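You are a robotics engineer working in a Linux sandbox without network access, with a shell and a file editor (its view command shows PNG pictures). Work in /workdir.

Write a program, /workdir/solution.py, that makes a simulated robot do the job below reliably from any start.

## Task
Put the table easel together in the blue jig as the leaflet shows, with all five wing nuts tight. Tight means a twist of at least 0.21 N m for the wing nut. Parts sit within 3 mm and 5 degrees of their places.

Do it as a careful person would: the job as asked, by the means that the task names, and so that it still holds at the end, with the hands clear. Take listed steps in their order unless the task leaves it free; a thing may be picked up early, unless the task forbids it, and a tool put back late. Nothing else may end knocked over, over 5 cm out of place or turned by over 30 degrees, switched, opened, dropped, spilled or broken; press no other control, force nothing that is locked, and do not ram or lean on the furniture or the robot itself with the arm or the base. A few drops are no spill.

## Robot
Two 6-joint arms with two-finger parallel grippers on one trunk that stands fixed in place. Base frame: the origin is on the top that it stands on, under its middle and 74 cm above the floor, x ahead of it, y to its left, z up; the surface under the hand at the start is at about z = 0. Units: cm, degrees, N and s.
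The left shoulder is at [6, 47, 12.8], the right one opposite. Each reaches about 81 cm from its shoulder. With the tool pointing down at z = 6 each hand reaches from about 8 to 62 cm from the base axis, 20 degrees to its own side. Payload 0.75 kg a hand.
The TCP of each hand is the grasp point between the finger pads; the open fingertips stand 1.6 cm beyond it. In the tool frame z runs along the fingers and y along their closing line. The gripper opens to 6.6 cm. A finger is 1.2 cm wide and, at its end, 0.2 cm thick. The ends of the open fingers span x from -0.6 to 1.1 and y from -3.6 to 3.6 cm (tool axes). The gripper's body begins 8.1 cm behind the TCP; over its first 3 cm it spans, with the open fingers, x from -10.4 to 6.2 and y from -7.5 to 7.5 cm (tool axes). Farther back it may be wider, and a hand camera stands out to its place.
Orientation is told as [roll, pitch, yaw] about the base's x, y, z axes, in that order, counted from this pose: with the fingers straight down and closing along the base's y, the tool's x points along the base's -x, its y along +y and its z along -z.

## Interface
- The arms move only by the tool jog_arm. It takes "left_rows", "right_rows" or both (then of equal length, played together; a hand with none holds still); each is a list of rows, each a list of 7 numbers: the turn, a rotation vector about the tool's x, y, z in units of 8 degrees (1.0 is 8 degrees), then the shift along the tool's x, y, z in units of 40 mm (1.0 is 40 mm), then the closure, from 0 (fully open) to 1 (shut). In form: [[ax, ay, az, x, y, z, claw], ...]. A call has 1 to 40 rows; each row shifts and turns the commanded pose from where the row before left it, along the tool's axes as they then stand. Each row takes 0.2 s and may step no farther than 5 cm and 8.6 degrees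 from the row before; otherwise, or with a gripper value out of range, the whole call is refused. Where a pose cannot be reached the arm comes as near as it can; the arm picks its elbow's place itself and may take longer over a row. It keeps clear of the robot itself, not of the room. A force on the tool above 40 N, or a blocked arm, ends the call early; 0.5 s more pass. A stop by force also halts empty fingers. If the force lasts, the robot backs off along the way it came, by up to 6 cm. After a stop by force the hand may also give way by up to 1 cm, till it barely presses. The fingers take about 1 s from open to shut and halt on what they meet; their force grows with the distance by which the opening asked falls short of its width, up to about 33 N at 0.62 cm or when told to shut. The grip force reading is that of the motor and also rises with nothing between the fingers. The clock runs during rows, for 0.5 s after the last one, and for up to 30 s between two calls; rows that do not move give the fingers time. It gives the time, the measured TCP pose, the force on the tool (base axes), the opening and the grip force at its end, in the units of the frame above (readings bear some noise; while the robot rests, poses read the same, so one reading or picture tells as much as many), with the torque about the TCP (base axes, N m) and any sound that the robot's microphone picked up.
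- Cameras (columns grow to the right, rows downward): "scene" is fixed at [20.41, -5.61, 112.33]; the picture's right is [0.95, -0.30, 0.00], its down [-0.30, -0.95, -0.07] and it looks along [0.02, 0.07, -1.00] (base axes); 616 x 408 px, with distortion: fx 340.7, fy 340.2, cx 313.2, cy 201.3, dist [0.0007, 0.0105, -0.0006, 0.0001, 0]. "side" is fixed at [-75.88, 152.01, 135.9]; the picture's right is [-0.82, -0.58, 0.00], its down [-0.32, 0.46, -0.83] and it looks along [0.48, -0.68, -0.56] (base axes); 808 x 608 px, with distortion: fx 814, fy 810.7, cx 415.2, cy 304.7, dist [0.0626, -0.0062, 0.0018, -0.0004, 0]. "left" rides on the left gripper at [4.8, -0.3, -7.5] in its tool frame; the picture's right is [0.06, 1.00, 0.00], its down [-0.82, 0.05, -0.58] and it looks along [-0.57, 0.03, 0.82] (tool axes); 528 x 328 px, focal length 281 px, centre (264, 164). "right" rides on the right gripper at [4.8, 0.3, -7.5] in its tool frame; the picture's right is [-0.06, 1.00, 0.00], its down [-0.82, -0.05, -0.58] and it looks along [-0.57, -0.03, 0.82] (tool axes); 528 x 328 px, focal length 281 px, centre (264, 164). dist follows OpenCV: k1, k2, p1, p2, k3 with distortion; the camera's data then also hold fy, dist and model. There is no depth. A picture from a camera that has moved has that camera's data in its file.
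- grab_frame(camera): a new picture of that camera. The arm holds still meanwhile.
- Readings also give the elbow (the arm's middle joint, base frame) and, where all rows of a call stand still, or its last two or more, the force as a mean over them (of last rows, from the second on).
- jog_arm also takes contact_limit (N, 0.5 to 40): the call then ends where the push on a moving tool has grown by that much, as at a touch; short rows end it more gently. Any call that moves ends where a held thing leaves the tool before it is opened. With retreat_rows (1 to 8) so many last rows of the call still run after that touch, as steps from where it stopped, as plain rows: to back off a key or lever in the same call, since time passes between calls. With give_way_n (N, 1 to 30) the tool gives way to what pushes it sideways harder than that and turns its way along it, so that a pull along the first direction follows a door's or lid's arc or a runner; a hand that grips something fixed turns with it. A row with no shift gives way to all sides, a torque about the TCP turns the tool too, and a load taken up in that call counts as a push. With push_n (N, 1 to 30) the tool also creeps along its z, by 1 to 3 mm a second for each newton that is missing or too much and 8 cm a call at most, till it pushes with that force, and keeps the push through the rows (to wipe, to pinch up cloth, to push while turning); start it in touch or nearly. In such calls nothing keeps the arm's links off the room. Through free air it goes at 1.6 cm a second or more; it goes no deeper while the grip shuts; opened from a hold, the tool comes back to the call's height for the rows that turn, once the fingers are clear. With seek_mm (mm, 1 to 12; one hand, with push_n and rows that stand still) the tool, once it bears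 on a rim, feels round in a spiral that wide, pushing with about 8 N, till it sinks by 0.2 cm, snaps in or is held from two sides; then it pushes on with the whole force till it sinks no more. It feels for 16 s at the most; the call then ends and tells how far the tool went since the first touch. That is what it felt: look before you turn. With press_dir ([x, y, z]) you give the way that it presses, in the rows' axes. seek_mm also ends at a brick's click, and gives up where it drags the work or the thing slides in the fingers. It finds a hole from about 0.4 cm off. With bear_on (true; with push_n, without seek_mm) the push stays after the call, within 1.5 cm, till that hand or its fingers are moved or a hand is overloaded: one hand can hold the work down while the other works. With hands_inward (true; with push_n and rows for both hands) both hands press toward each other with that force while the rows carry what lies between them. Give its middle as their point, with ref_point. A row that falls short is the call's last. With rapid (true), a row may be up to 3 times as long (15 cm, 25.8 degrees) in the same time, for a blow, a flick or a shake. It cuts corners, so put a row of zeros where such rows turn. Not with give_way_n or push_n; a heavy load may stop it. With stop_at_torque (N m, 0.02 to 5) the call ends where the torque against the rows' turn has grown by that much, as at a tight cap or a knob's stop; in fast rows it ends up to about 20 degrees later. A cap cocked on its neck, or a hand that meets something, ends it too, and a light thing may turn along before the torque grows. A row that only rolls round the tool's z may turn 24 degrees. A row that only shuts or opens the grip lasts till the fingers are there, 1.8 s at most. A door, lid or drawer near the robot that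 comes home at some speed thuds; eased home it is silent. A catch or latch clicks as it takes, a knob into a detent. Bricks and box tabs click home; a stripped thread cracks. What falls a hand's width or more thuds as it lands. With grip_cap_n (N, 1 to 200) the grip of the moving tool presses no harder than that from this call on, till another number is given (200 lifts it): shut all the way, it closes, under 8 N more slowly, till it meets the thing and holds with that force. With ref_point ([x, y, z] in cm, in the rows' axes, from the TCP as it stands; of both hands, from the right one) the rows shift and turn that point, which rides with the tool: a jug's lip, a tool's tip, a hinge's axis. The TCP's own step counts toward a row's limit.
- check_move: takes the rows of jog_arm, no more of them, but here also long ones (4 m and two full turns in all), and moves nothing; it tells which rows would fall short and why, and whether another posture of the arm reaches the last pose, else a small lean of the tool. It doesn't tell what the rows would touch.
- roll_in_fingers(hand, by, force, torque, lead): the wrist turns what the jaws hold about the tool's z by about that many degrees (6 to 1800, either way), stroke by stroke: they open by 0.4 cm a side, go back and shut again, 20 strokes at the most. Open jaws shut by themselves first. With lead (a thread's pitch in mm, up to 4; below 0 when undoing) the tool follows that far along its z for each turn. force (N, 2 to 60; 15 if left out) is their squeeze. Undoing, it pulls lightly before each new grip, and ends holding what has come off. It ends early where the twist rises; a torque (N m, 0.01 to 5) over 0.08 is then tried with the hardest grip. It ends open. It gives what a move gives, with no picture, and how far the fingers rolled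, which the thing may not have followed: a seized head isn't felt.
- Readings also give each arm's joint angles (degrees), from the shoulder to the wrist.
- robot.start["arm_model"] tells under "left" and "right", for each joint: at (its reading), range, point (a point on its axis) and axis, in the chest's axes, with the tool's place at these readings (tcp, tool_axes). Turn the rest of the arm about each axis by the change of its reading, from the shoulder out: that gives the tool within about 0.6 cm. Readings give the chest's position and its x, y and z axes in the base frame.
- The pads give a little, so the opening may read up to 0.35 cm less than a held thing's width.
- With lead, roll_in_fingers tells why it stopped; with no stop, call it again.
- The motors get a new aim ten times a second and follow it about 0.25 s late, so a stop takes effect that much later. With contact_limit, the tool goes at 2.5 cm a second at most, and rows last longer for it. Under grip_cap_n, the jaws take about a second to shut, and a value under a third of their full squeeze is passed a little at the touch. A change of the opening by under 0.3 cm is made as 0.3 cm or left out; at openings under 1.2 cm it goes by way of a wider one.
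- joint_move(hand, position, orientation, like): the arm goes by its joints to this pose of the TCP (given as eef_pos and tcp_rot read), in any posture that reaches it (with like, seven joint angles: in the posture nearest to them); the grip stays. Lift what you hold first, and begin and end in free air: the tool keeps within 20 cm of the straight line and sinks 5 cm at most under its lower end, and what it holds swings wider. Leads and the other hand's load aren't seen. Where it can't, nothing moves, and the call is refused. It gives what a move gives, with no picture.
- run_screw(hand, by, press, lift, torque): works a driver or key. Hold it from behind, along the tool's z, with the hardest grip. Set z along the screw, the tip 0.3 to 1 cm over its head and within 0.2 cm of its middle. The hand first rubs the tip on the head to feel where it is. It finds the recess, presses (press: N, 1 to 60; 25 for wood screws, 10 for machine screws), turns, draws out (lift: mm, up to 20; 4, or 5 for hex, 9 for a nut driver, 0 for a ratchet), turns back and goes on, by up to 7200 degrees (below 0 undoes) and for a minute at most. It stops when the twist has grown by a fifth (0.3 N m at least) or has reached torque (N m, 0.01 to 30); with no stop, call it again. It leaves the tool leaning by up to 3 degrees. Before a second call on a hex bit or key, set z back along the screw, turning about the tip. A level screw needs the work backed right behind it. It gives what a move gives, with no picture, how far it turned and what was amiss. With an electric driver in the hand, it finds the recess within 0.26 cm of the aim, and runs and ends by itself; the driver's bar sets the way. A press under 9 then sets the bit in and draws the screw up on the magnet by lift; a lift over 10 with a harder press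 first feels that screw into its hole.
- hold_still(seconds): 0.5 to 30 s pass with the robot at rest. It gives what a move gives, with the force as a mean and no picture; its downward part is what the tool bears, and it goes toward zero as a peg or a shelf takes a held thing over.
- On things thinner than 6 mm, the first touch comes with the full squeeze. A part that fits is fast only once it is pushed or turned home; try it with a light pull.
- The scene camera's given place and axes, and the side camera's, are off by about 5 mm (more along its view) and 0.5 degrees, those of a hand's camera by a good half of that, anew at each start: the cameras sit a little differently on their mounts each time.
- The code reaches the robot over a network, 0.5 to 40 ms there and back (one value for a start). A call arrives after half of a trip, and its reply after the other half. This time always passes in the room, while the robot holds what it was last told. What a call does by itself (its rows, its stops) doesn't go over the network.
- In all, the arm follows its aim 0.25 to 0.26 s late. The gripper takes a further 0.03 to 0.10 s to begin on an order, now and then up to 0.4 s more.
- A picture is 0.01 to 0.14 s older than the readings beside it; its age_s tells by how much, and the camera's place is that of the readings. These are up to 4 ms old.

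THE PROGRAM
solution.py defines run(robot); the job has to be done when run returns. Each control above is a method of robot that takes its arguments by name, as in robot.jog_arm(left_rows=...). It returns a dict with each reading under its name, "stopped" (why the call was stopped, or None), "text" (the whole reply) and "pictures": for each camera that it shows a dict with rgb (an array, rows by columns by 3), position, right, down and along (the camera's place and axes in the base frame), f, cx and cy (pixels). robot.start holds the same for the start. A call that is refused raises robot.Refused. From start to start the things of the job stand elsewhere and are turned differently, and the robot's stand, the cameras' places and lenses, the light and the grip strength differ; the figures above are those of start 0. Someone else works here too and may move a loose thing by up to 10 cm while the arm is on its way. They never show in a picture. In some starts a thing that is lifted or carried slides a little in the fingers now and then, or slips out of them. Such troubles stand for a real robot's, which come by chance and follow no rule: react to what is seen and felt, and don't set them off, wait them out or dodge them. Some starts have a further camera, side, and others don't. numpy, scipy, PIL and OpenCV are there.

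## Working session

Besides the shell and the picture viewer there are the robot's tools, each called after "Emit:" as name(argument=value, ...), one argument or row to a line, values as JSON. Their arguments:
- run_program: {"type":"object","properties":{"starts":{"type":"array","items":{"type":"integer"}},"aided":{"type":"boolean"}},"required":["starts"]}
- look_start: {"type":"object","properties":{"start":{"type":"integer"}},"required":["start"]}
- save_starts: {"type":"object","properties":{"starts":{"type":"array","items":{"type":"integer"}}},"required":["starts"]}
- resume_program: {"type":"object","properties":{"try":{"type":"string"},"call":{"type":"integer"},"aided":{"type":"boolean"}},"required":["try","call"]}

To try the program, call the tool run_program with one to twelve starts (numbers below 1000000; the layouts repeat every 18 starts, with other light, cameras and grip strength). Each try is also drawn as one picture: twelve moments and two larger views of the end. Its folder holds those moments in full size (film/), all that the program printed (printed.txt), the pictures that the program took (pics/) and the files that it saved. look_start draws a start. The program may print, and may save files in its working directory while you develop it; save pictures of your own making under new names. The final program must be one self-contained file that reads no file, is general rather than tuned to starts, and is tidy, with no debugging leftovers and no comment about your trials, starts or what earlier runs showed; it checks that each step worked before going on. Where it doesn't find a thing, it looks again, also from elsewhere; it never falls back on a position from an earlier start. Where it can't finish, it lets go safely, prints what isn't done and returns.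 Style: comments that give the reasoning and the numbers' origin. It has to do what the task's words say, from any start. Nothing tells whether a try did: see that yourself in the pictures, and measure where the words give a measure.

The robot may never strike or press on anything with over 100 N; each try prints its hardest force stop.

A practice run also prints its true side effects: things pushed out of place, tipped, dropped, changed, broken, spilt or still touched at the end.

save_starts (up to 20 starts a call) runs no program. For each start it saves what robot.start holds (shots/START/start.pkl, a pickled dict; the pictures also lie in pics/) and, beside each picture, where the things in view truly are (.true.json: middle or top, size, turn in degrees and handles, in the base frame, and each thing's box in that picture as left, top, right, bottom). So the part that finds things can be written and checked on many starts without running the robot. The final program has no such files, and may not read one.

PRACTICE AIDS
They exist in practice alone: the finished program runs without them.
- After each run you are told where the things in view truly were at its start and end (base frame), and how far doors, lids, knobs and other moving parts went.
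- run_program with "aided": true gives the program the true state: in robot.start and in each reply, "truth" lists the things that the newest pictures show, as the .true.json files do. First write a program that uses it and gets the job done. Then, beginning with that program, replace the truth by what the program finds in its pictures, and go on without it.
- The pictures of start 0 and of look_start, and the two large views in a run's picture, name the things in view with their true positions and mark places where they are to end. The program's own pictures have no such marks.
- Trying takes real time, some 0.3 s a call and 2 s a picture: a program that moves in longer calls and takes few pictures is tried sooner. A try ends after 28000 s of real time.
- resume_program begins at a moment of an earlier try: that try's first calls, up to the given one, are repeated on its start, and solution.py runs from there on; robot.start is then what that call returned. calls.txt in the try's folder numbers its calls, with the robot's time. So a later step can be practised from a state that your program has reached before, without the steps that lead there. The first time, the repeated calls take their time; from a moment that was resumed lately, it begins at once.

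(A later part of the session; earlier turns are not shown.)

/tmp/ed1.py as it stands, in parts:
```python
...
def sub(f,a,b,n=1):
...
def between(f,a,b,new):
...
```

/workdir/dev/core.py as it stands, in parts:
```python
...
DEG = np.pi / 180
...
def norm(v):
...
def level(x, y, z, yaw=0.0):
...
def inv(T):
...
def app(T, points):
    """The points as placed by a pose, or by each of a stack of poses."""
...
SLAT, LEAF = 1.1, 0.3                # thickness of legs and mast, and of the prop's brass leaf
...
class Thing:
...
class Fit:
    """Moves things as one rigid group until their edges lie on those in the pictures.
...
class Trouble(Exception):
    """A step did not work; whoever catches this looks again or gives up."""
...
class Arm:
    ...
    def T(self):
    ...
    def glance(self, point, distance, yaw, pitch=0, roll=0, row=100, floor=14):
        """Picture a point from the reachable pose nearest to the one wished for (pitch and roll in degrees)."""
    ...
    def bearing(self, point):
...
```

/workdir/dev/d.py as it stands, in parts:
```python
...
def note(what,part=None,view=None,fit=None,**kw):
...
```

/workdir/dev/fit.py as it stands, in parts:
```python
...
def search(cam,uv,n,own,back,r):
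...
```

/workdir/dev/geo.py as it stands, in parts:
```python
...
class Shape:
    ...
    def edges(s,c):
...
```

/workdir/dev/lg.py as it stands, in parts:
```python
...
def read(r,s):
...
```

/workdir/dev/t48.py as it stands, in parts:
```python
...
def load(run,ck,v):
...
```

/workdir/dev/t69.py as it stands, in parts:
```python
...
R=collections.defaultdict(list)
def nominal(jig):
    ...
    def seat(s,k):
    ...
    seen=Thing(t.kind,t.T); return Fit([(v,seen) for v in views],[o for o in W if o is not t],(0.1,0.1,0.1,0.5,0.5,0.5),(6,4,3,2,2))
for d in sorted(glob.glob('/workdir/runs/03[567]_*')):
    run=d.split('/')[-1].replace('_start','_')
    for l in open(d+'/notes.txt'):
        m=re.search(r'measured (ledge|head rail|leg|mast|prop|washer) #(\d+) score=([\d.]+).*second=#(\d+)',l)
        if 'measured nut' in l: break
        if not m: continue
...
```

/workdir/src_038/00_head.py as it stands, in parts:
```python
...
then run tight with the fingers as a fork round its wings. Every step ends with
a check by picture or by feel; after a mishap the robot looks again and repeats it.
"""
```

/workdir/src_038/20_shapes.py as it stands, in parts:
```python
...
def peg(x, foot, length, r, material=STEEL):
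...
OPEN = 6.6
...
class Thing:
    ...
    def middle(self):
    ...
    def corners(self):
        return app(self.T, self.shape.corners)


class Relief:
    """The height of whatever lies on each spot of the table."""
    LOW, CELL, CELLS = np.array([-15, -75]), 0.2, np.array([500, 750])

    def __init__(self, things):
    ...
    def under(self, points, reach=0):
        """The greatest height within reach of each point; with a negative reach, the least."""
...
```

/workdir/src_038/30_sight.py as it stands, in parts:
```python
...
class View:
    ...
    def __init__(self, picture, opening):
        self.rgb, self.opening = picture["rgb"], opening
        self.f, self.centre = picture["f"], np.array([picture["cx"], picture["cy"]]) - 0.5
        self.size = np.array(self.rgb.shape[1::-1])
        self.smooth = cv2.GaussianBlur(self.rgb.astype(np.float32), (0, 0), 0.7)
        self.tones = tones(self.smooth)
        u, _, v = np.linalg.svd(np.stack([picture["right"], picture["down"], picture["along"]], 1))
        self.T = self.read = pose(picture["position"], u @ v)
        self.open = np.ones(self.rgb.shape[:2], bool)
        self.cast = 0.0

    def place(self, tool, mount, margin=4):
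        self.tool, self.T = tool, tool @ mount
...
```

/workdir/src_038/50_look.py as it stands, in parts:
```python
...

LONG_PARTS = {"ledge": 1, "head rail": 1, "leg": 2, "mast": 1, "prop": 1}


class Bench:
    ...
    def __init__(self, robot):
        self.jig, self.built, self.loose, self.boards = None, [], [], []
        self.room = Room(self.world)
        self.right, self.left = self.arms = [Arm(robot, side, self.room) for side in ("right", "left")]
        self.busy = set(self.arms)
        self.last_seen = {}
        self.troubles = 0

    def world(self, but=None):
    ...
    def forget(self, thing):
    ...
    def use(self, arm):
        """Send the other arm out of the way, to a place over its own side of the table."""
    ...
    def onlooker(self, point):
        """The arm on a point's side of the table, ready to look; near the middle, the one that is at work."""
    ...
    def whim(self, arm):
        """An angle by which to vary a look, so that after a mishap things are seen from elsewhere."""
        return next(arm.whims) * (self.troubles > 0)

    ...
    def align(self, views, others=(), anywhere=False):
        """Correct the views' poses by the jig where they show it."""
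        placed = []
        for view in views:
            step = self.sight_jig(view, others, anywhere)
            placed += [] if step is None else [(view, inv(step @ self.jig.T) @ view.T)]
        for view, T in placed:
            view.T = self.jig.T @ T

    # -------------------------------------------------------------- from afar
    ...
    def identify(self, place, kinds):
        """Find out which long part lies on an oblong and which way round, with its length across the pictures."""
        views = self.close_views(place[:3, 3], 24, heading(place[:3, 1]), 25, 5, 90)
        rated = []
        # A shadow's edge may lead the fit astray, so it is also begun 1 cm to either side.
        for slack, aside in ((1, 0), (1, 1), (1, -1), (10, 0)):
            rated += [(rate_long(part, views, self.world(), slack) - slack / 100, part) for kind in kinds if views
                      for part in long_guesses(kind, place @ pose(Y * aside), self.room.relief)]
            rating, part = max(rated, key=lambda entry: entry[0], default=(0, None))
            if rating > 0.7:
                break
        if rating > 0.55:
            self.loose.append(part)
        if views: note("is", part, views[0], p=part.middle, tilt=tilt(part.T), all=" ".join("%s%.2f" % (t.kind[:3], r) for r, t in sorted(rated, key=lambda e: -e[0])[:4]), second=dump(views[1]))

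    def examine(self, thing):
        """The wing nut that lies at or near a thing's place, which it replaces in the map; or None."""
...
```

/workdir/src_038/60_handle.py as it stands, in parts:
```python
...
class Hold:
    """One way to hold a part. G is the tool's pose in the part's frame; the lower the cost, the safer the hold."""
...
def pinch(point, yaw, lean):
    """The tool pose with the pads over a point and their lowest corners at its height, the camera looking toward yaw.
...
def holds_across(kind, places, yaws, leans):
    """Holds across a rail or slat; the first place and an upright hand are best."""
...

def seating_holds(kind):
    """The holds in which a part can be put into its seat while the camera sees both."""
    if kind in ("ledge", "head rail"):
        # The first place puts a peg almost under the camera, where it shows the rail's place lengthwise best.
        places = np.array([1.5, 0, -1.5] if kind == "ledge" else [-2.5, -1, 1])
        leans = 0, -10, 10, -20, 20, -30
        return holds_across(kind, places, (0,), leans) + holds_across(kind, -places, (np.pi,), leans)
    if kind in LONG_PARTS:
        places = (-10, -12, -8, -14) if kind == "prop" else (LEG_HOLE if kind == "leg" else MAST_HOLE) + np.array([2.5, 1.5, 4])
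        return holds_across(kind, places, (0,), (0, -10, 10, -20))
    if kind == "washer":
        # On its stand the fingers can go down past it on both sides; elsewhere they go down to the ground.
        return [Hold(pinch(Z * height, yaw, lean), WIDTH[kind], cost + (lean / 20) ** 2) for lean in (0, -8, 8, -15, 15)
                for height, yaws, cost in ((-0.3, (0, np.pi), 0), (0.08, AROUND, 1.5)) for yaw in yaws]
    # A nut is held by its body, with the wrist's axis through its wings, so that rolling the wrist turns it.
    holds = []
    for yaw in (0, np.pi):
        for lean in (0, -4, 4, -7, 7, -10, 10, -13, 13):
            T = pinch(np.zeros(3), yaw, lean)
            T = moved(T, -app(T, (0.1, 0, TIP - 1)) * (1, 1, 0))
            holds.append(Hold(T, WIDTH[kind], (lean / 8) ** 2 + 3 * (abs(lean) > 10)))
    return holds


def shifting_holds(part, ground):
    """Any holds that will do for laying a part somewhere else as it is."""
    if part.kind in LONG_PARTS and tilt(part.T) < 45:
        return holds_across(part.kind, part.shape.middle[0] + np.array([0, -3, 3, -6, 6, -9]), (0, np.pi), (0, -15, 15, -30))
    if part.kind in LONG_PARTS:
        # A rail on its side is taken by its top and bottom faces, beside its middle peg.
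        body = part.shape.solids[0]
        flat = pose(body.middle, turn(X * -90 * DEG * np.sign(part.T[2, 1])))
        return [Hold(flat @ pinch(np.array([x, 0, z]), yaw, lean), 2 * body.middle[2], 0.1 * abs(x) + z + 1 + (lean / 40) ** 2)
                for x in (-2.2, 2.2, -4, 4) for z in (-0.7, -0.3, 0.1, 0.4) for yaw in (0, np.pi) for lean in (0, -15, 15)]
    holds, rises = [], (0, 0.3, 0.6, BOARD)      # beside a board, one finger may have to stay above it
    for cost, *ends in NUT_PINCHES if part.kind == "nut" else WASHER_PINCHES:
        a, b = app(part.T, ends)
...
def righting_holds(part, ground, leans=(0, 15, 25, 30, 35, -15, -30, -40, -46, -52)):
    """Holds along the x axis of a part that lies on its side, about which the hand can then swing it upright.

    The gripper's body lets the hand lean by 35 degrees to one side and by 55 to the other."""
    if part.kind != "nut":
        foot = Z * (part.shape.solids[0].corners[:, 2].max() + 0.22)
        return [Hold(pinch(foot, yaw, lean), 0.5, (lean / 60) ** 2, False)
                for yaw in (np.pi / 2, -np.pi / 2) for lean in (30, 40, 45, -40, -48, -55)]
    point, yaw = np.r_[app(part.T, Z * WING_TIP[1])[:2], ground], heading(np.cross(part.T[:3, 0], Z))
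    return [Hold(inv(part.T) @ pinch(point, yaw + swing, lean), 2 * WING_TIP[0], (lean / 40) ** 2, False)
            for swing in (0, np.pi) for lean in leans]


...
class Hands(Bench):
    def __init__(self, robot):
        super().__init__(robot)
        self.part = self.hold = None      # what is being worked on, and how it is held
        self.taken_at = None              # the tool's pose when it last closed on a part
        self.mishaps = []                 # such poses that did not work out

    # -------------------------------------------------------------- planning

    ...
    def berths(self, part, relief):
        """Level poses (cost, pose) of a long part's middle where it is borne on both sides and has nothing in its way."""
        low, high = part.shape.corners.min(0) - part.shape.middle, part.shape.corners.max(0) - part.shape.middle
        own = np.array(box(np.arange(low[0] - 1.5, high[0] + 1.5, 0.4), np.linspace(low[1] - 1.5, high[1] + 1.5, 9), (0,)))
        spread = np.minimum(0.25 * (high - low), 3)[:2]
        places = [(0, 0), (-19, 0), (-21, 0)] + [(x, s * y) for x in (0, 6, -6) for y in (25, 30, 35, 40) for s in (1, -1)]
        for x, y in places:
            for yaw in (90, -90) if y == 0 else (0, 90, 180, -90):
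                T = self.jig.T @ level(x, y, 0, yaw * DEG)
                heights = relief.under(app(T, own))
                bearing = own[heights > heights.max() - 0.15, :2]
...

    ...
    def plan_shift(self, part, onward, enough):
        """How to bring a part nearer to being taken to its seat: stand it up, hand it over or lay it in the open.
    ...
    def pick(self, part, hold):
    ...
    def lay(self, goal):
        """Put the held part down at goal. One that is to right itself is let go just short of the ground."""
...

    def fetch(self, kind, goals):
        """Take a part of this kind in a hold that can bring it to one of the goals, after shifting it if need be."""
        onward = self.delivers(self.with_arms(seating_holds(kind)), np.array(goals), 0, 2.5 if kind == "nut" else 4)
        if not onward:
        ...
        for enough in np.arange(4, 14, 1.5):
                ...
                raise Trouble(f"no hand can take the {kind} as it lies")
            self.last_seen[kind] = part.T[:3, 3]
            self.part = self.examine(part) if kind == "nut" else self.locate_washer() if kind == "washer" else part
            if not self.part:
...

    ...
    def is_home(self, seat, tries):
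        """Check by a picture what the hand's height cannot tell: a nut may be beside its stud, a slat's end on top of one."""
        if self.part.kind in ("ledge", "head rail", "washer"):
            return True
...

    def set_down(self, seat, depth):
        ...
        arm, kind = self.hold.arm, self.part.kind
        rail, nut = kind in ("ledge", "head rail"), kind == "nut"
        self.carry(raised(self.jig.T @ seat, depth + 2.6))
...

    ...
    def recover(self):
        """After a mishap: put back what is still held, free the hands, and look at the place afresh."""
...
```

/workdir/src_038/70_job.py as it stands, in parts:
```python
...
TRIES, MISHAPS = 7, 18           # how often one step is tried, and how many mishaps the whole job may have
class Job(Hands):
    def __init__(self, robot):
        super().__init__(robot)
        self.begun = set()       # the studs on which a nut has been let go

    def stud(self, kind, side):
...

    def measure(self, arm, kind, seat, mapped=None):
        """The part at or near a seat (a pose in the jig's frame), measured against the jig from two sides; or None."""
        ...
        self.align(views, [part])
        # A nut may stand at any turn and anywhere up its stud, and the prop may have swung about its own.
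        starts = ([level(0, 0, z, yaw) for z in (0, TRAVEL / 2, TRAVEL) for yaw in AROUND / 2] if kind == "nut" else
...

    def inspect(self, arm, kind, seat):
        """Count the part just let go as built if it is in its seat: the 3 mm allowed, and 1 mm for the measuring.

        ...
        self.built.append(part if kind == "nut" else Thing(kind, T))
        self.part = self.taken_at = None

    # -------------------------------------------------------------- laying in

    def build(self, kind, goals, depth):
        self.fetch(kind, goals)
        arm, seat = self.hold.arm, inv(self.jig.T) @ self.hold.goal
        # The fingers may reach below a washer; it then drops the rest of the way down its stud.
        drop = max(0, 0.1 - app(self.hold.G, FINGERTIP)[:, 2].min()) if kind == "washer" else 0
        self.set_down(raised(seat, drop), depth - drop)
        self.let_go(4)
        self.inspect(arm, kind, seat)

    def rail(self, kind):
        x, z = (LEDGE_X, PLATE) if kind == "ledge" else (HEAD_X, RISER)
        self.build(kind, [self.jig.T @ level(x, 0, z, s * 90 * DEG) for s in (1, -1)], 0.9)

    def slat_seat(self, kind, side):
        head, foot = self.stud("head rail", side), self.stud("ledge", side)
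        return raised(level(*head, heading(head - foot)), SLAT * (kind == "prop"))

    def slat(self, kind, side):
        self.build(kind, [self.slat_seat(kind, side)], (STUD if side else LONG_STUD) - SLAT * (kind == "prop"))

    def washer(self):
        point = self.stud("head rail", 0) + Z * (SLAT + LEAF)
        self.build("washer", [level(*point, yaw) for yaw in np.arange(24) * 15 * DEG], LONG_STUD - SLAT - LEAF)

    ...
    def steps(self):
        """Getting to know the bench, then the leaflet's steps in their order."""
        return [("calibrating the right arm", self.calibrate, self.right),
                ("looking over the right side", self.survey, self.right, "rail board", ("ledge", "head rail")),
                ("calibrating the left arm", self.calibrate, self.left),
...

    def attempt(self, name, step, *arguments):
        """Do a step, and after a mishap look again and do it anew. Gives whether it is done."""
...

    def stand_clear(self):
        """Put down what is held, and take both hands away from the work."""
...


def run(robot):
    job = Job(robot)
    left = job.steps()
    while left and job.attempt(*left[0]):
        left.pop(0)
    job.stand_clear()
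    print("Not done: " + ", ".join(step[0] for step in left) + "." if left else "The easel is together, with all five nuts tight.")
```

```bash
cd /workdir/dev; cat > t70.py <<'E'
src=open('t69.py').read()
exec(src.split("for d in sorted")[0])
def sc(views,t,W):
    seen=Thing(t.kind,t.T); return Fit([(v,seen) for v in views],[o for o in W if o is not t],(0.1,0.1,0.1,0.5,0.5,0.5),(6,4,3,2,2))
for d in sorted(glob.glob('/workdir/runs/03[567]_*')):
    run=d.split('/')[-1].replace('_start','_')
    for l in open(d+'/notes.txt'):
        m=re.search(r'measured (ledge|head rail|leg|mast|prop|washer) #(\d+) score=([\d.]+).*second=#(\d+)',l)
        if 'measured nut' in l: break
        if not m: continue
        va,W,part=load(run,m[2]); vb,_,_=load(run,m[4])
        if float(m[3])>0.4:
            f=sc([va,vb],part,W); R['own',m[1]].append((f.score,f.marks,(f.score+f.marks)/2))
        for t in nominal(W[0]):
            if all(norm(t.middle-o.middle)>1.5 for o in W if o.kind==t.kind):
                f=sc([va,vb],t,W)
                if f.count>=20: R['missing',t.kind].append((f.score,f.marks,(f.score+f.marks)/2))
                break
        if m[1]=='prop':
            t=Thing('washer',W[0].T@level(9,0,5+SLAT+LEAF)); f=sc([va,vb],t,W); R['missing','washer'].append((f.score,f.marks,f.count))
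for k,v in sorted(R.items()):
    s=np.array(v); print(k,len(v),*(np.percentile(s[:,i],[0,5,50,95,100]) for i in range(3)))
E
time python t70.py
```

```text
('missing', 'head rail') 36 [0.06 0.13 0.29 0.4  0.47] [0.   0.02 0.05 0.15 0.22] [0.05 0.09 0.17 0.27 0.34]
('missing', 'leg') 73 [0.04 0.06 0.11 0.2  0.24] [0.   0.13 0.27 0.38 0.44] [0.02 0.1  0.19 0.25 0.29]
('missing', 'mast') 36 [0.01 0.01 0.03 0.06 0.06] [0.   0.   0.09 0.17 0.19] [0.   0.   0.06 0.11 0.12]
('missing', 'prop') 36 [0.15 0.18 0.34 0.44 0.53] [0.08 0.1  0.22 0.28 0.3 ] [0.12 0.17 0.27 0.36 0.4 ]
('missing', 'washer') 38 [0.   0.05 0.17 0.42 0.49] [0.   0.03 0.14 0.39 0.43] [ 0.  20.9 34.5 45.  66. ]
('own', 'head rail') 36 [0.69 0.72 0.83 0.88 0.93] [0.65 0.69 0.81 0.87 0.93] [0.67 0.71 0.82 0.87 0.93]
('own', 'ledge') 36 [0.84 0.84 0.89 0.94 0.95] [0.68 0.76 0.85 0.91 0.96] [0.76 0.81 0.87 0.92 0.94]
('own', 'leg') 73 [0.81 0.83 0.93 0.97 0.98] [0.71 0.74 0.84 0.93 1.  ] [0.8  0.81 0.88 0.94 0.95]
('own', 'mast') 36 [0.91 0.92 0.95 0.98 0.99] [0.78 0.81 0.87 0.96 0.98] [0.85 0.87 0.91 0.97 0.99]
('own', 'prop') 38 [0.77 0.8  0.92 0.96 0.97] [0.5  0.72 0.87 0.96 0.98] [0.64 0.77 0.9  0.95 0.97]
('own', 'washer') 36 [0.5  0.51 0.58 0.72 0.77] [0.48 0.5  0.58 0.73 0.8 ] [0.49 0.51 0.58 0.73 0.78]
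real	0m10.294s
user	0m10.139s
sys	0m0.152s
```

```bash
cd /workdir; cat > /tmp/e.py <<'E'
exec(open('/tmp/ed1.py').read())
sub('20_shapes.py','''        return app(self.T, self.shape.corners)

''','''        return app(self.T, self.shape.corners)

    def overlaps(self, other):
        """Whether, seen from above, this thing's edges cross the other."""
        return Relief([other]).under(app(self.T, self.shape.edges[:, :3])).any()

''')
sub('30_sight.py','''        self.cast = 0.0
''','''        self.cast = 0.0
        self.aligned = False      # whether T has been corrected by the jig
''')
sub('50_look.py','''            view.T = self.jig.T @ T
''','''            view.T, view.aligned = self.jig.T @ T, True
''')
sub('50_look.py','''        self.troubles = 0
''','''        self.troubles = []      # for each mishap, the name of its step
''')
sub('50_look.py','(self.troubles > 0)','bool(self.troubles)')
sub('60_handle.py','''def seating_holds(kind):''','''def holds_by_peg(part, leans, cost=0):
    """Holds of a rail by its middle peg, with the fingers closing along the rail and 2 mm clear of its wood."""
    foot = Z * (part.shape.solids[0].corners[:, 2].max() + 0.22)
    return [Hold(pinch(foot, yaw, lean), 0.5, cost + (lean / 60) ** 2, False) for yaw in (np.pi / 2, -np.pi / 2) for lean in leans]


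def seating_holds(kind):''')
sub('60_handle.py','''        return holds_across(part.kind, part.shape.middle[0] + np.array([0, -3, 3, -6, 6, -9]), (0, np.pi), (0, -15, 15, -30))
''','''        holds = holds_across(part.kind, part.shape.middle[0] + np.array([0, -3, 3, -6, 6, -9]), (0, np.pi), (0, -15, 15, -30))
        # A rail with no room for a finger on one side can still be taken by its peg.
        return holds + (holds_by_peg(part, (0, -15, 15, -30, 30), 6) if part.kind in RAILS else [])
''')
sub('60_handle.py','''        foot = Z * (part.shape.solids[0].corners[:, 2].max() + 0.22)
        return [Hold(pinch(foot, yaw, lean), 0.5, (lean / 60) ** 2, False)
                for yaw in (np.pi / 2, -np.pi / 2) for lean in (30, 40, 45, -40, -48, -55)]
''','''        return holds_by_peg(part, (30, 40, 45, -40, -48, -55))
''')
sub('60_handle.py','''    if kind in ("ledge", "head rail"):
        # The first''','''    if kind in RAILS:
        # The first''')
sub('60_handle.py','rail, nut = kind in ("ledge", "head rail"), kind == "nut"','rail, nut = kind in RAILS, kind == "nut"')
sub('60_handle.py','if self.part.kind in ("ledge", "head rail", "washer"):','if self.part.kind in (*RAILS, "washer"):')
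sub('50_look.py','''"prop": 1}
''','''"prop": 1}
RAILS = "ledge", "head rail"
''')
sub('60_handle.py','''        self.mishaps = []                 # such poses that did not work out
''','''        self.mishaps = []                 # such poses that did not work out
        self.wanted = None                # the kind of part whose turn it is
''')
sub('60_handle.py','''        places = [(0, 0), (-19, 0), (-21, 0)] + [(x, s * y) for x in (0, 6, -6) for y in (25, 30, 35, 40) for s in (1, -1)]
        for x, y in places:
''','''        places = [(-19, 0), (-21, 0)] + [(x, s * y) for x in (0, 6, -6) for y in (25, 30, 35, 40) for s in (1, -1)]
        # On the jig itself any part but the next would be built over.
        for x, y in [(0, 0)] * (part.kind == self.wanted) + places:
''')
sub('60_handle.py','''    def fetch(self, kind, goals):
        """Take a part of this kind in a hold that can bring it to one of the goals, after shifting it if need be."""
''','''    def clear(self, seated):
        """Lay aside the parts of other kinds that lie over a part's seat, the uppermost first."""
        for part in sorted(self.loose, key=lambda thing: -thing.middle[2]):
            if part.kind not in (seated.kind, "nut", "lump") and part.overlaps(seated):
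                self.part, hold = part, self.plan_shift(part, (), np.inf)
                if not hold:
                    raise Trouble(f"no hand can take the {part.kind} out of the way")
                note("clear", part, arm=hold.arm.side, cost=hold.cost, at=hold.G[:3, 3], to=app(hold.goal, part.shape.middle))
                self.pick(part, hold)
                self.lay(hold.goal)

    def fetch(self, kind, goals):
        """Take a part of this kind in a hold that can bring it to one of the goals, after shifting it if need be."""
        self.wanted = kind
        self.clear(Thing(kind, goals[0]))
''')
sub('60_handle.py','''        self.loose.append(part)

    def clear''','''        self.loose.append(part)
        self.last_seen[part.kind] = part.T[:3, 3]

    def clear''')
sub('60_handle.py','''            self.last_seen[kind] = part.T[:3, 3]
            self.part = self.examine''','''            self.last_seen[kind] = part.T[:3, 3]
            self.part = self.examine''')
between('70_job.py','    def measure(self, arm, kind, seat, mapped=None):','        # A nut may stand at any turn','''    def behold(self, arm, kind, seat):
        """Pictures of a part's seat (a pose in the jig's frame) from two sides, their poses corrected by the jig."""
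        part, long, views = Thing(kind, self.jig.T @ seat), kind in LONG_PARTS, []
        self.use(arm).gape, whim = OPEN, self.whim(arm)
        self.loose.append(part)
        try:
            for s in (-1, 1):
                point = app(part.T, part.shape.middle + X * s * 0.6 * part.shape.radius * long)
                views.append(arm.glance(point, 20, arm.bearing(point) + s * 35 * DEG + whim, 10, row=80) if long else
                             arm.glance(point, 16, arm.bearing(point) + s * 45 * DEG + whim, -12, row=130, floor=12))
        finally:
            self.forget(part)
        self.align(views, [part])
        return views

    def measure(self, arm, kind, seat, mapped=None):
        """The part at or near a seat, measured against the jig; or None."""
        self.views = views = self.behold(arm, kind, seat)
        long = kind in LONG_PARTS
''')
sub('70_job.py','''        self.begun = set()       # the studs on which a nut has been let go
''','''        self.done = {}           # the steps that are done, each with the part that it has laid in
        self.begun = set()       # the studs on which a nut has been let go
        self.views = []          # the last pictures of a seat
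''')
sub('70_job.py','''        self.part = self.taken_at = None

    # -------------------------------------------------------------- laying in
''','''        self.part = self.taken_at = None

    def misses(self, part, views):
        """Whether the views should show a built part and do not. Guides and neighbours mimic up to half of its outline."""
        seen = Thing(part.kind, part.T)
        fit = Fit([(view, seen) for view in views if view.aligned], self.world(part), (0.1, 0.1, 0.1, 0.5, 0.5, 0.5))
        if fit.count > 20 and fit.score < 0.6: note("missed?", seen, views[0], fit, marks=fit.marks)
        return fit.count > 20 and fit.score < 0.55 and fit.marks < 0.45

    def audit(self):
        """Until a nut holds them, built parts may still be knocked or taken from their seats.

        If the last pictures and a closer look both miss one, it is to be laid in anew, and so is what lies over its seat."""
        views, self.views = self.views, []
        for k, part in enumerate([] if self.begun else self.built):
            if part.kind in LONG_PARTS and self.misses(part, views) and self.misses(
                    part, self.behold(self.onlooker(part.middle), part.kind, inv(self.jig.T) @ part.T)):
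                above = [other for other in self.built[k + 1:] if other.overlaps(part)]
                self.loose += above
                self.built = [other for other in self.built if other not in above + [part]]
                self.done = {name: other for name, other in self.done.items() if other not in above + [part]}
                self.part = part
                raise Trouble(f"the {part.kind} has left its seat")

    # -------------------------------------------------------------- laying in
''')
sub('70_job.py','''        self.inspect(arm, kind, seat)

    def rail''','''        self.inspect(arm, kind, seat)
        return self.built[-1]

    def rail''')
sub('70_job.py','        self.build(kind, [self.jig.T @ level(x, 0, z','        return self.build(kind, [self.jig.T @ level(x, 0, z')
sub('70_job.py','        self.build(kind, [self.slat_seat(kind, side)]','        return self.build(kind, [self.slat_seat(kind, side)]')
sub('70_job.py','        self.build("washer", [level','        return self.build("washer", [level')
sub('70_job.py','"rail board", ("ledge", "head rail")),','"rail board", RAILS),')
between('70_job.py','    def attempt(self, name, step, *arguments):','    def stand_clear','''    def pending(self):
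        return [step for step in self.steps() if step[0] not in self.done]

    def work(self):
        """Do the steps in their order. After a mishap, look again and go on with the first one that is not done."""
        mishap = False
        while self.pending():
            name, step, *arguments = self.pending()[0]
            try:
                if mishap and step not in (self.calibrate, self.survey):
                    self.recover()
                self.audit()
                self.done[name], mishap = step(*arguments), False
                note("DONE", step=name)
            except Exception as trouble:      # a picture that defeats the sums is a mishap like any other
                note("TROUBLE", step=name, why=str(trouble)[:110] if isinstance(trouble, Trouble) else traceback.format_exc(limit=-3))
                print(f"Trouble with {name}: {trouble}.")
                mishap = True
                self.troubles.append(name)
                if self.troubles.count(name) == TRIES or len(self.troubles) > MISHAPS:
                    return

''')
between('70_job.py','def run(robot):','','''def run(robot):
    job = Job(robot)
    job.work()
    job.stand_clear()
    left = [step[0] for step in job.pending()]
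    print("Not done: " + ", ".join(left) + "." if left else "The easel is together, with all five nuts tight.")
''')
sub('00_head.py','''after a mishap the robot looks again and repeats it.
''','''after a mishap the robot looks again and repeats it,
and a part that has left its seat is laid in anew.
''')
E
python /tmp/e.py; grep -n "last_seen" src/*.py | cut -c1-170
```

```text
src/50_look.py:16:        self.last_seen = {}
src/50_look.py:230:        first = self.last_seen.get("washer", app(board.T, STAND))
src/50_look.py:241:                if norm(off) < 1.5 and "washer" not in self.last_seen:
src/60_handle.py:356:        self.last_seen[part.kind] = part.T[:3, 3]
src/60_handle.py:399:            self.last_seen[kind] = part.T[:3, 3]
src/60_handle.py:504:            self.last_seen[self.part.kind] = place
```

View /workdir/runs/038_start273/film.png

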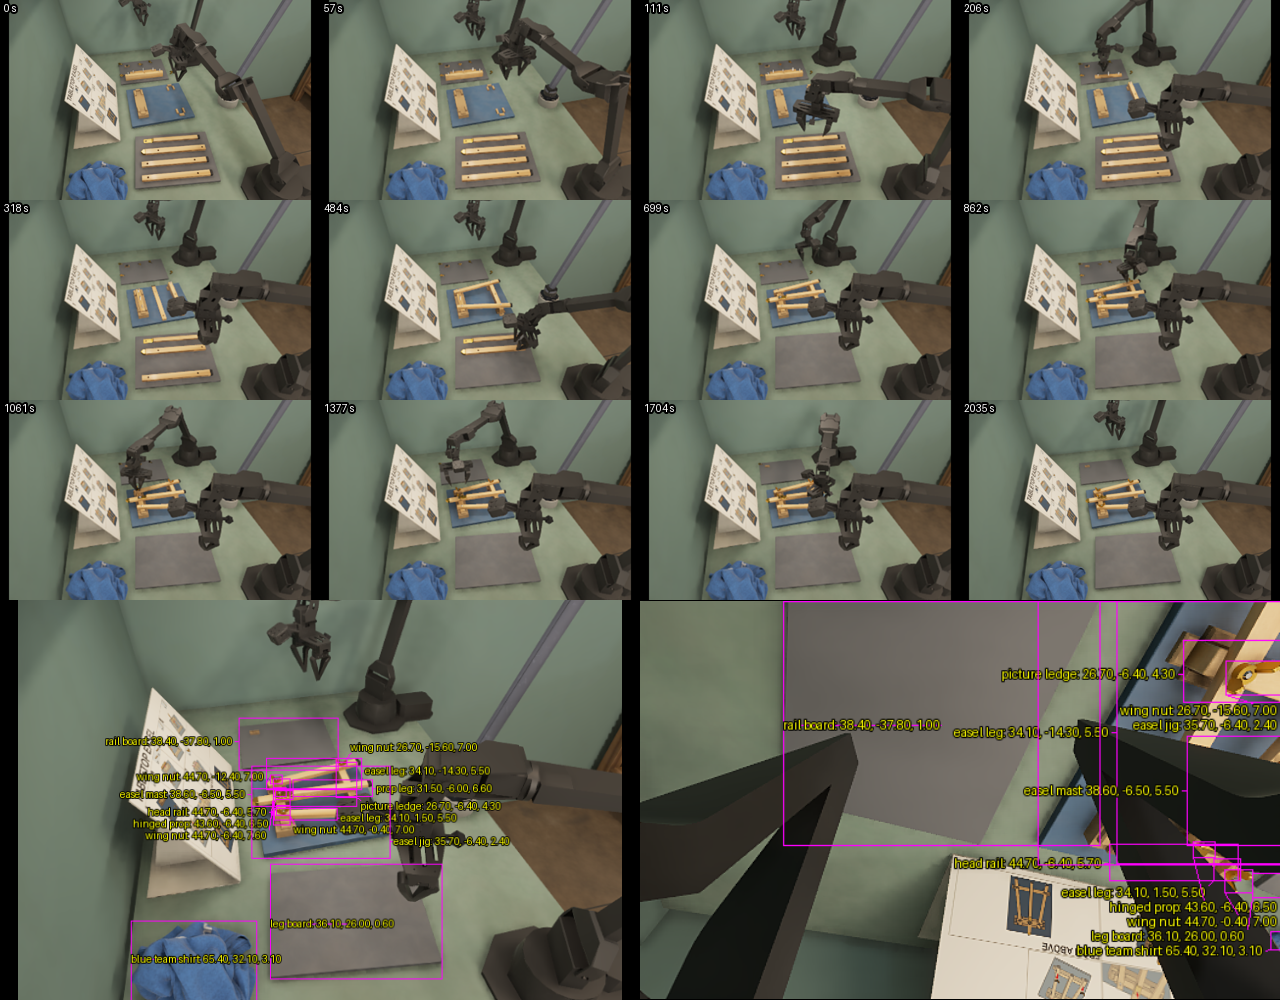

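```bash
cd /workdir; ls runs/038_start273/pics | grep png | sed 's/_.*//' | sort -n | tail -32 | tr '\n' ' '; python - <<'E'
import glob,json,numpy as np
fs=sorted(glob.glob('/workdir/runs/038_start273/pics/*.json'),key=lambda f:int(f.split('/')[-1].split('_')[0]))
out=[]
for f in fs[-45:]:
    p=json.load(open(f)); d=np.array([26.7,2.8,7])-p['position']; z=d@p['along']
    u,v=d@p['right']/z*281+264,d@p['down']/z*281+164
    if 13<z<20 and 200<u<330 and 80<v<200: out.append(f.split('/')[-1][:-5])
print(out)
E
```

```text
1193 1213 1223 1238 1241 1247 1254 1264 1274 1291 1302 1304 1306 1308 1310 1345 1348 1350 1388 1390 1392 1413 1420 1437 1440 1445 1452 1462 1472 1484 1497 1499 ['1302_right', '1304_right']
```

```bash
cd /workdir; python dev/pv.py 2 1.2 038_273 1302 1304 1497 1499
```

```text
(no output)
```

View /workdir/v/a.png

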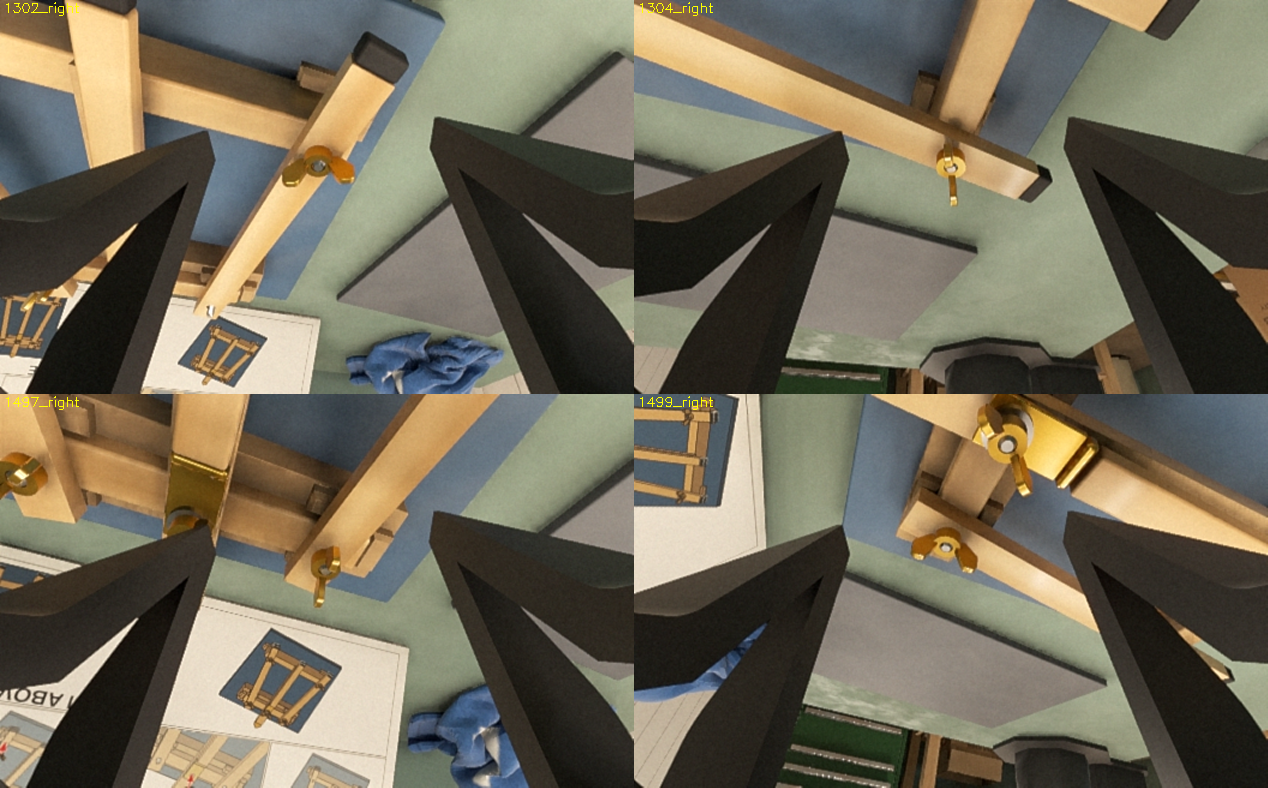

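```bash
cd /workdir; cat > /tmp/e.py <<'E'
exec(open('/tmp/ed1.py').read())
sub('60_handle.py','''        self.loose.append(part)
        self.last_seen[part.kind] = part.T[:3, 3]
''','''        self.loose.append(part)
''')
sub('60_handle.py','''                self.pick(part, hold)
                self.lay(hold.goal)

''','''                self.pick(part, hold)
                self.lay(hold.goal)
                self.last_seen[part.kind] = part.T[:3, 3]

''')
E
python /tmp/e.py; cat dev/dry.py | cut -c1-220
```

```text
"""offline planning check with true layouts"""
import os,sys,json,pickle,time
os.environ['OMP_NUM_THREADS']='1'; os.chdir('/tmp')
exec(open('/workdir/dev/core.py').read()); exec(open('/workdir/dev/logw.py').read()); exec(open('/workdir/dev/d.py').read())
cv2.setNumThreads(1)
OUT=[]
def note(what,part=None,view=None,fit=None,**kw):
    if what=='plan': OUT.append(f"{part.kind[:3]}:{kw['arm'][0]}{kw['cost']:.1f}/{kw['lean']:.0f}")
    elif what=='shift': OUT.append(f"({kw['arm'][0]}{kw['cost']:.1f} w{kw['w']:.1f} {kw['lean']:.0f}>{kw['then']:.0f} r{kw['rest']:.0f}@{kw['to'][0]:.0f},{kw['to'][1]:.0f})")
    elif what=='route': OUT.append(f"!{kw['faults']}{kw['why']}")
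def make(n):
    class Rb: start=pickle.load(open(f'/workdir/shots/{n}/start.pkl','rb'))
    b=Job(Rb); T=layout_truth(n)
    j=[t for t in T if t['name']=='easel jig'][0]; b.jig=Thing('jig',level(*j['centre'][:2],0)); b.room.jig=b.jig.T[:2,3]
    th=true_things(T,b.jig.T); b.boards=[t for t in th if 'board' in t.kind]; b.loose=[t for t in th if 'board' not in t.kind]
    for t in b.loose:
        if t.kind=='washer': t.T=level(*t.T[:3,3],heading((bd:=[x for x in b.boards if x.kind=='rail board'][0]).T[:3,0])); bd.T=moved(bd.T,(t.middle-app(bd.T,STAND))*(1,1,0))
        if t.kind=='nut': t.T=raised(t.T,-Relief(b.boards).headroom(t.corners))
    return b
def one(n):
    b=make(n); t0=time.time(); OUT.clear()
    def locate(kind,avoid):
        P=[t for t in b.loose if t.kind==kind]
        if not P: raise KeyError(kind)
        return min(P,key=lambda t:norm(t.middle-b.jig.middle)+100*sum(norm(t.middle-p)<2 for p in avoid))
    for a in b.arms:
        def follow(aims,a=a): a.aim=a.read=aims[-1]
        a.follow=follow; a.play=lambda *a,**k:None
    def pick(part,hold):
        a=b.use(hold.arm); a.gape=hold.opening; a.travel(raised(part.T@hold.G,4.5),CARRY+3); b.forget(part); b.hold=hold; a.gape=0
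    def lay(goal):
        b.carry(raised(goal,2)); p=b.part; p.T=goal; b.loose.append(p)
        if tilt(goal)<45: p.T=level(*p.T[:2,3],p.corners[:,2].min(),heading(p.T[:3,0]))
        elif p.kind=='nut':
            z=p.corners[:,2].min(); p.T=level(*p.T[:3,3],heading(p.T[:3,0]))@pose(R=turn(X*115*DEG*np.sign(goal[2,1]))); p.T=raised(p.T,z-p.corners[:,2].min())
    def push(part,arm,T,way): OUT.append(f'PUSH{part.kind[:3]}{way.round(1)}lean{180-tilt(T):.0f}'); part.T=moved(part.T,way*.7)
    def inspect(arm,kind,seat): b.part.T=b.jig.T@seat; b.built.append(b.part)
    b.locate=locate; b.pick=pick; b.lay=lay; b.examine=lambda p:p; b.locate_washer=lambda:b.part; b.set_down=lambda s,d:b.carry(raised(b.jig.T@s,d+2.6)); b.let_go=lambda l:None; b.inspect=inspect; b.screw=lambda *a:0; b.
    for name,step,*args in b.steps()[4:]:
        try: step(*args)
        except (Trouble,KeyError) as e:
            OUT.append(f'<<{e}>>')
            if b.part in b.loose: OUT.append(str(b.part.middle.round(1))+f't{tilt(b.part.T):.0f}'); b.forget(b.part)
    return f'{n} '+' '.join(OUT)+f' {time.time()-t0:.0f}s'
if __name__=='__main__':
    from multiprocessing import Pool
    for s in Pool(2).imap(one,[int(x) for x in sys.argv[1:]] or range(18)): print(s,flush=True)
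```

```bash
cd /workdir; ls; ls src dev; wc -l src/* dev/*.py; diff -rq src src_038
```

```text
dev
final_038.py
pics
runs
shots
solution.py
src
src_027
src_029
src_035
src_036
src_037b
src_038
start0
v
dev:
G.pkl
G2.pkl
ab.py
aim193.pkl
arm0.py
base0.py
build.py
cal.pkl
cal.py
cams4.pkl
cams5.pkl
collect.py
core.py
crop.py
d.py
dry.py
e1.py
e2.py
e3.py
e4.py
e5.py
e6.py
e7.py
e8.py
e9.py
fake.py
fin.py
fing.pkl
fit.py
geo.py
geofit.py
id.py
id2.py
id3.py
jh.py
kin.py
lg.py
lg2.py
lg3.py
lg4.py
lg5.py
lg6.py
lg7.py
lint.py
logw.py
mont.py
off.py
par.py
ph.py
plot.py
pv.py
rl.py
sc.py
src_v1
stops.py
sv.py
t1.py
t10.py
t11.py
t12.py
t13.py
t14.py
t15.py
t2.py
t20.py
t21.py
t22.py
t23.py
t24.py
t25.py
t26.py
t27.py
t3.py
t30.py
t31.py
t32.py
t3b.py
t4.py
t40.py
t41.py
t42.py
t43.py
t44.py
t45.py
t46.py
t47.py
t48.py
t49.py
t5.py
t50.py
t51.py
t52.py
t53.py
t54.py
t6.py
t60.py
t61.py
t62.py
t63.py
t64.py
t65.py
t66.py
t67.py
t68.py
t69.py
t7.py
t70.py
t8.py
t9.py
truth7.pkl
vw.py

src:
00_head.py
10_space.py
20_shapes.py
30_sight.py
35_find.py
40_arm.py
50_look.py
60_handle.py
70_job.py
    13 src/00_head.py
   132 src/10_space.py
   228 src/20_shapes.py
   181 src/30_sight.py
   266 src/35_find.py
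   356 src/40_arm.py
   291 src/50_look.py
   512 src/60_handle.py
   329 src/70_job.py
    17 dev/ab.py
    29 dev/arm0.py
    31 dev/base0.py
    13 dev/build.py
    42 dev/cal.py
    27 dev/collect.py
  2243 dev/core.py
    10 dev/crop.py
    87 dev/d.py
    47 dev/dry.py
     5 dev/e1.py
    28 dev/e2.py
    27 dev/e3.py
    18 dev/e4.py
    18 dev/e5.py
    18 dev/e6.py
    31 dev/e7.py
    15 dev/e8.py
    17 dev/e9.py
    45 dev/fake.py
    13 dev/fin.py
   104 dev/fit.py
    60 dev/geo.py
    59 dev/geofit.py
    20 dev/id.py
     8 dev/id2.py
    20 dev/id3.py
    11 dev/jh.py
    42 dev/kin.py
    20 dev/lg.py
    12 dev/lg2.py
    21 dev/lg3.py
    12 dev/lg4.py
     8 dev/lg5.py
     7 dev/lg6.py
    13 dev/lg7.py
    16 dev/lint.py
    16 dev/logw.py
    15 dev/mont.py
    82 dev/off.py
    63 dev/par.py
    12 dev/ph.py
    12 dev/plot.py
     9 dev/pv.py
    23 dev/rl.py
    10 dev/sc.py
    11 dev/stops.py
    24 dev/sv.py
    15 dev/t1.py
     8 dev/t10.py
    11 dev/t11.py
    26 dev/t12.py
    23 dev/t13.py
    30 dev/t14.py
    12 dev/t15.py
     8 dev/t2.py
    17 dev/t20.py
    17 dev/t21.py
    35 dev/t22.py
    24 dev/t23.py
    14 dev/t24.py
     7 dev/t25.py
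    20 dev/t26.py
    41 dev/t27.py
     7 dev/t3.py
    20 dev/t30.py
     8 dev/t31.py
    13 dev/t32.py
     8 dev/t3b.py
    38 dev/t4.py
    15 dev/t40.py
     9 dev/t41.py
    18 dev/t42.py
    15 dev/t43.py
    28 dev/t44.py
    30 dev/t45.py
    12 dev/t46.py
     9 dev/t47.py
    21 dev/t48.py
     6 dev/t49.py
    53 dev/t5.py
    13 dev/t50.py
    20 dev/t51.py
    11 dev/t52.py
    20 dev/t53.py
    26 dev/t54.py
    14 dev/t6.py
    15 dev/t60.py
    25 dev/t61.py
    21 dev/t62.py
    17 dev/t63.py
    32 dev/t64.py
    26 dev/t65.py
    12 dev/t66.py
    30 dev/t67.py
    19 dev/t68.py
    34 dev/t69.py
    20 dev/t7.py
    22 dev/t70.py
    17 dev/t8.py
    30 dev/t9.py
    19 dev/vw.py
  6860 total
Files src/00_head.py and src_038/00_head.py differ
Files src/20_shapes.py and src_038/20_shapes.py differ
Files src/30_sight.py and src_038/30_sight.py differ
Files src/50_look.py and src_038/50_look.py differ
Files src/60_handle.py and src_038/60_handle.py differ
Files src/70_job.py and src_038/70_job.py differ
```

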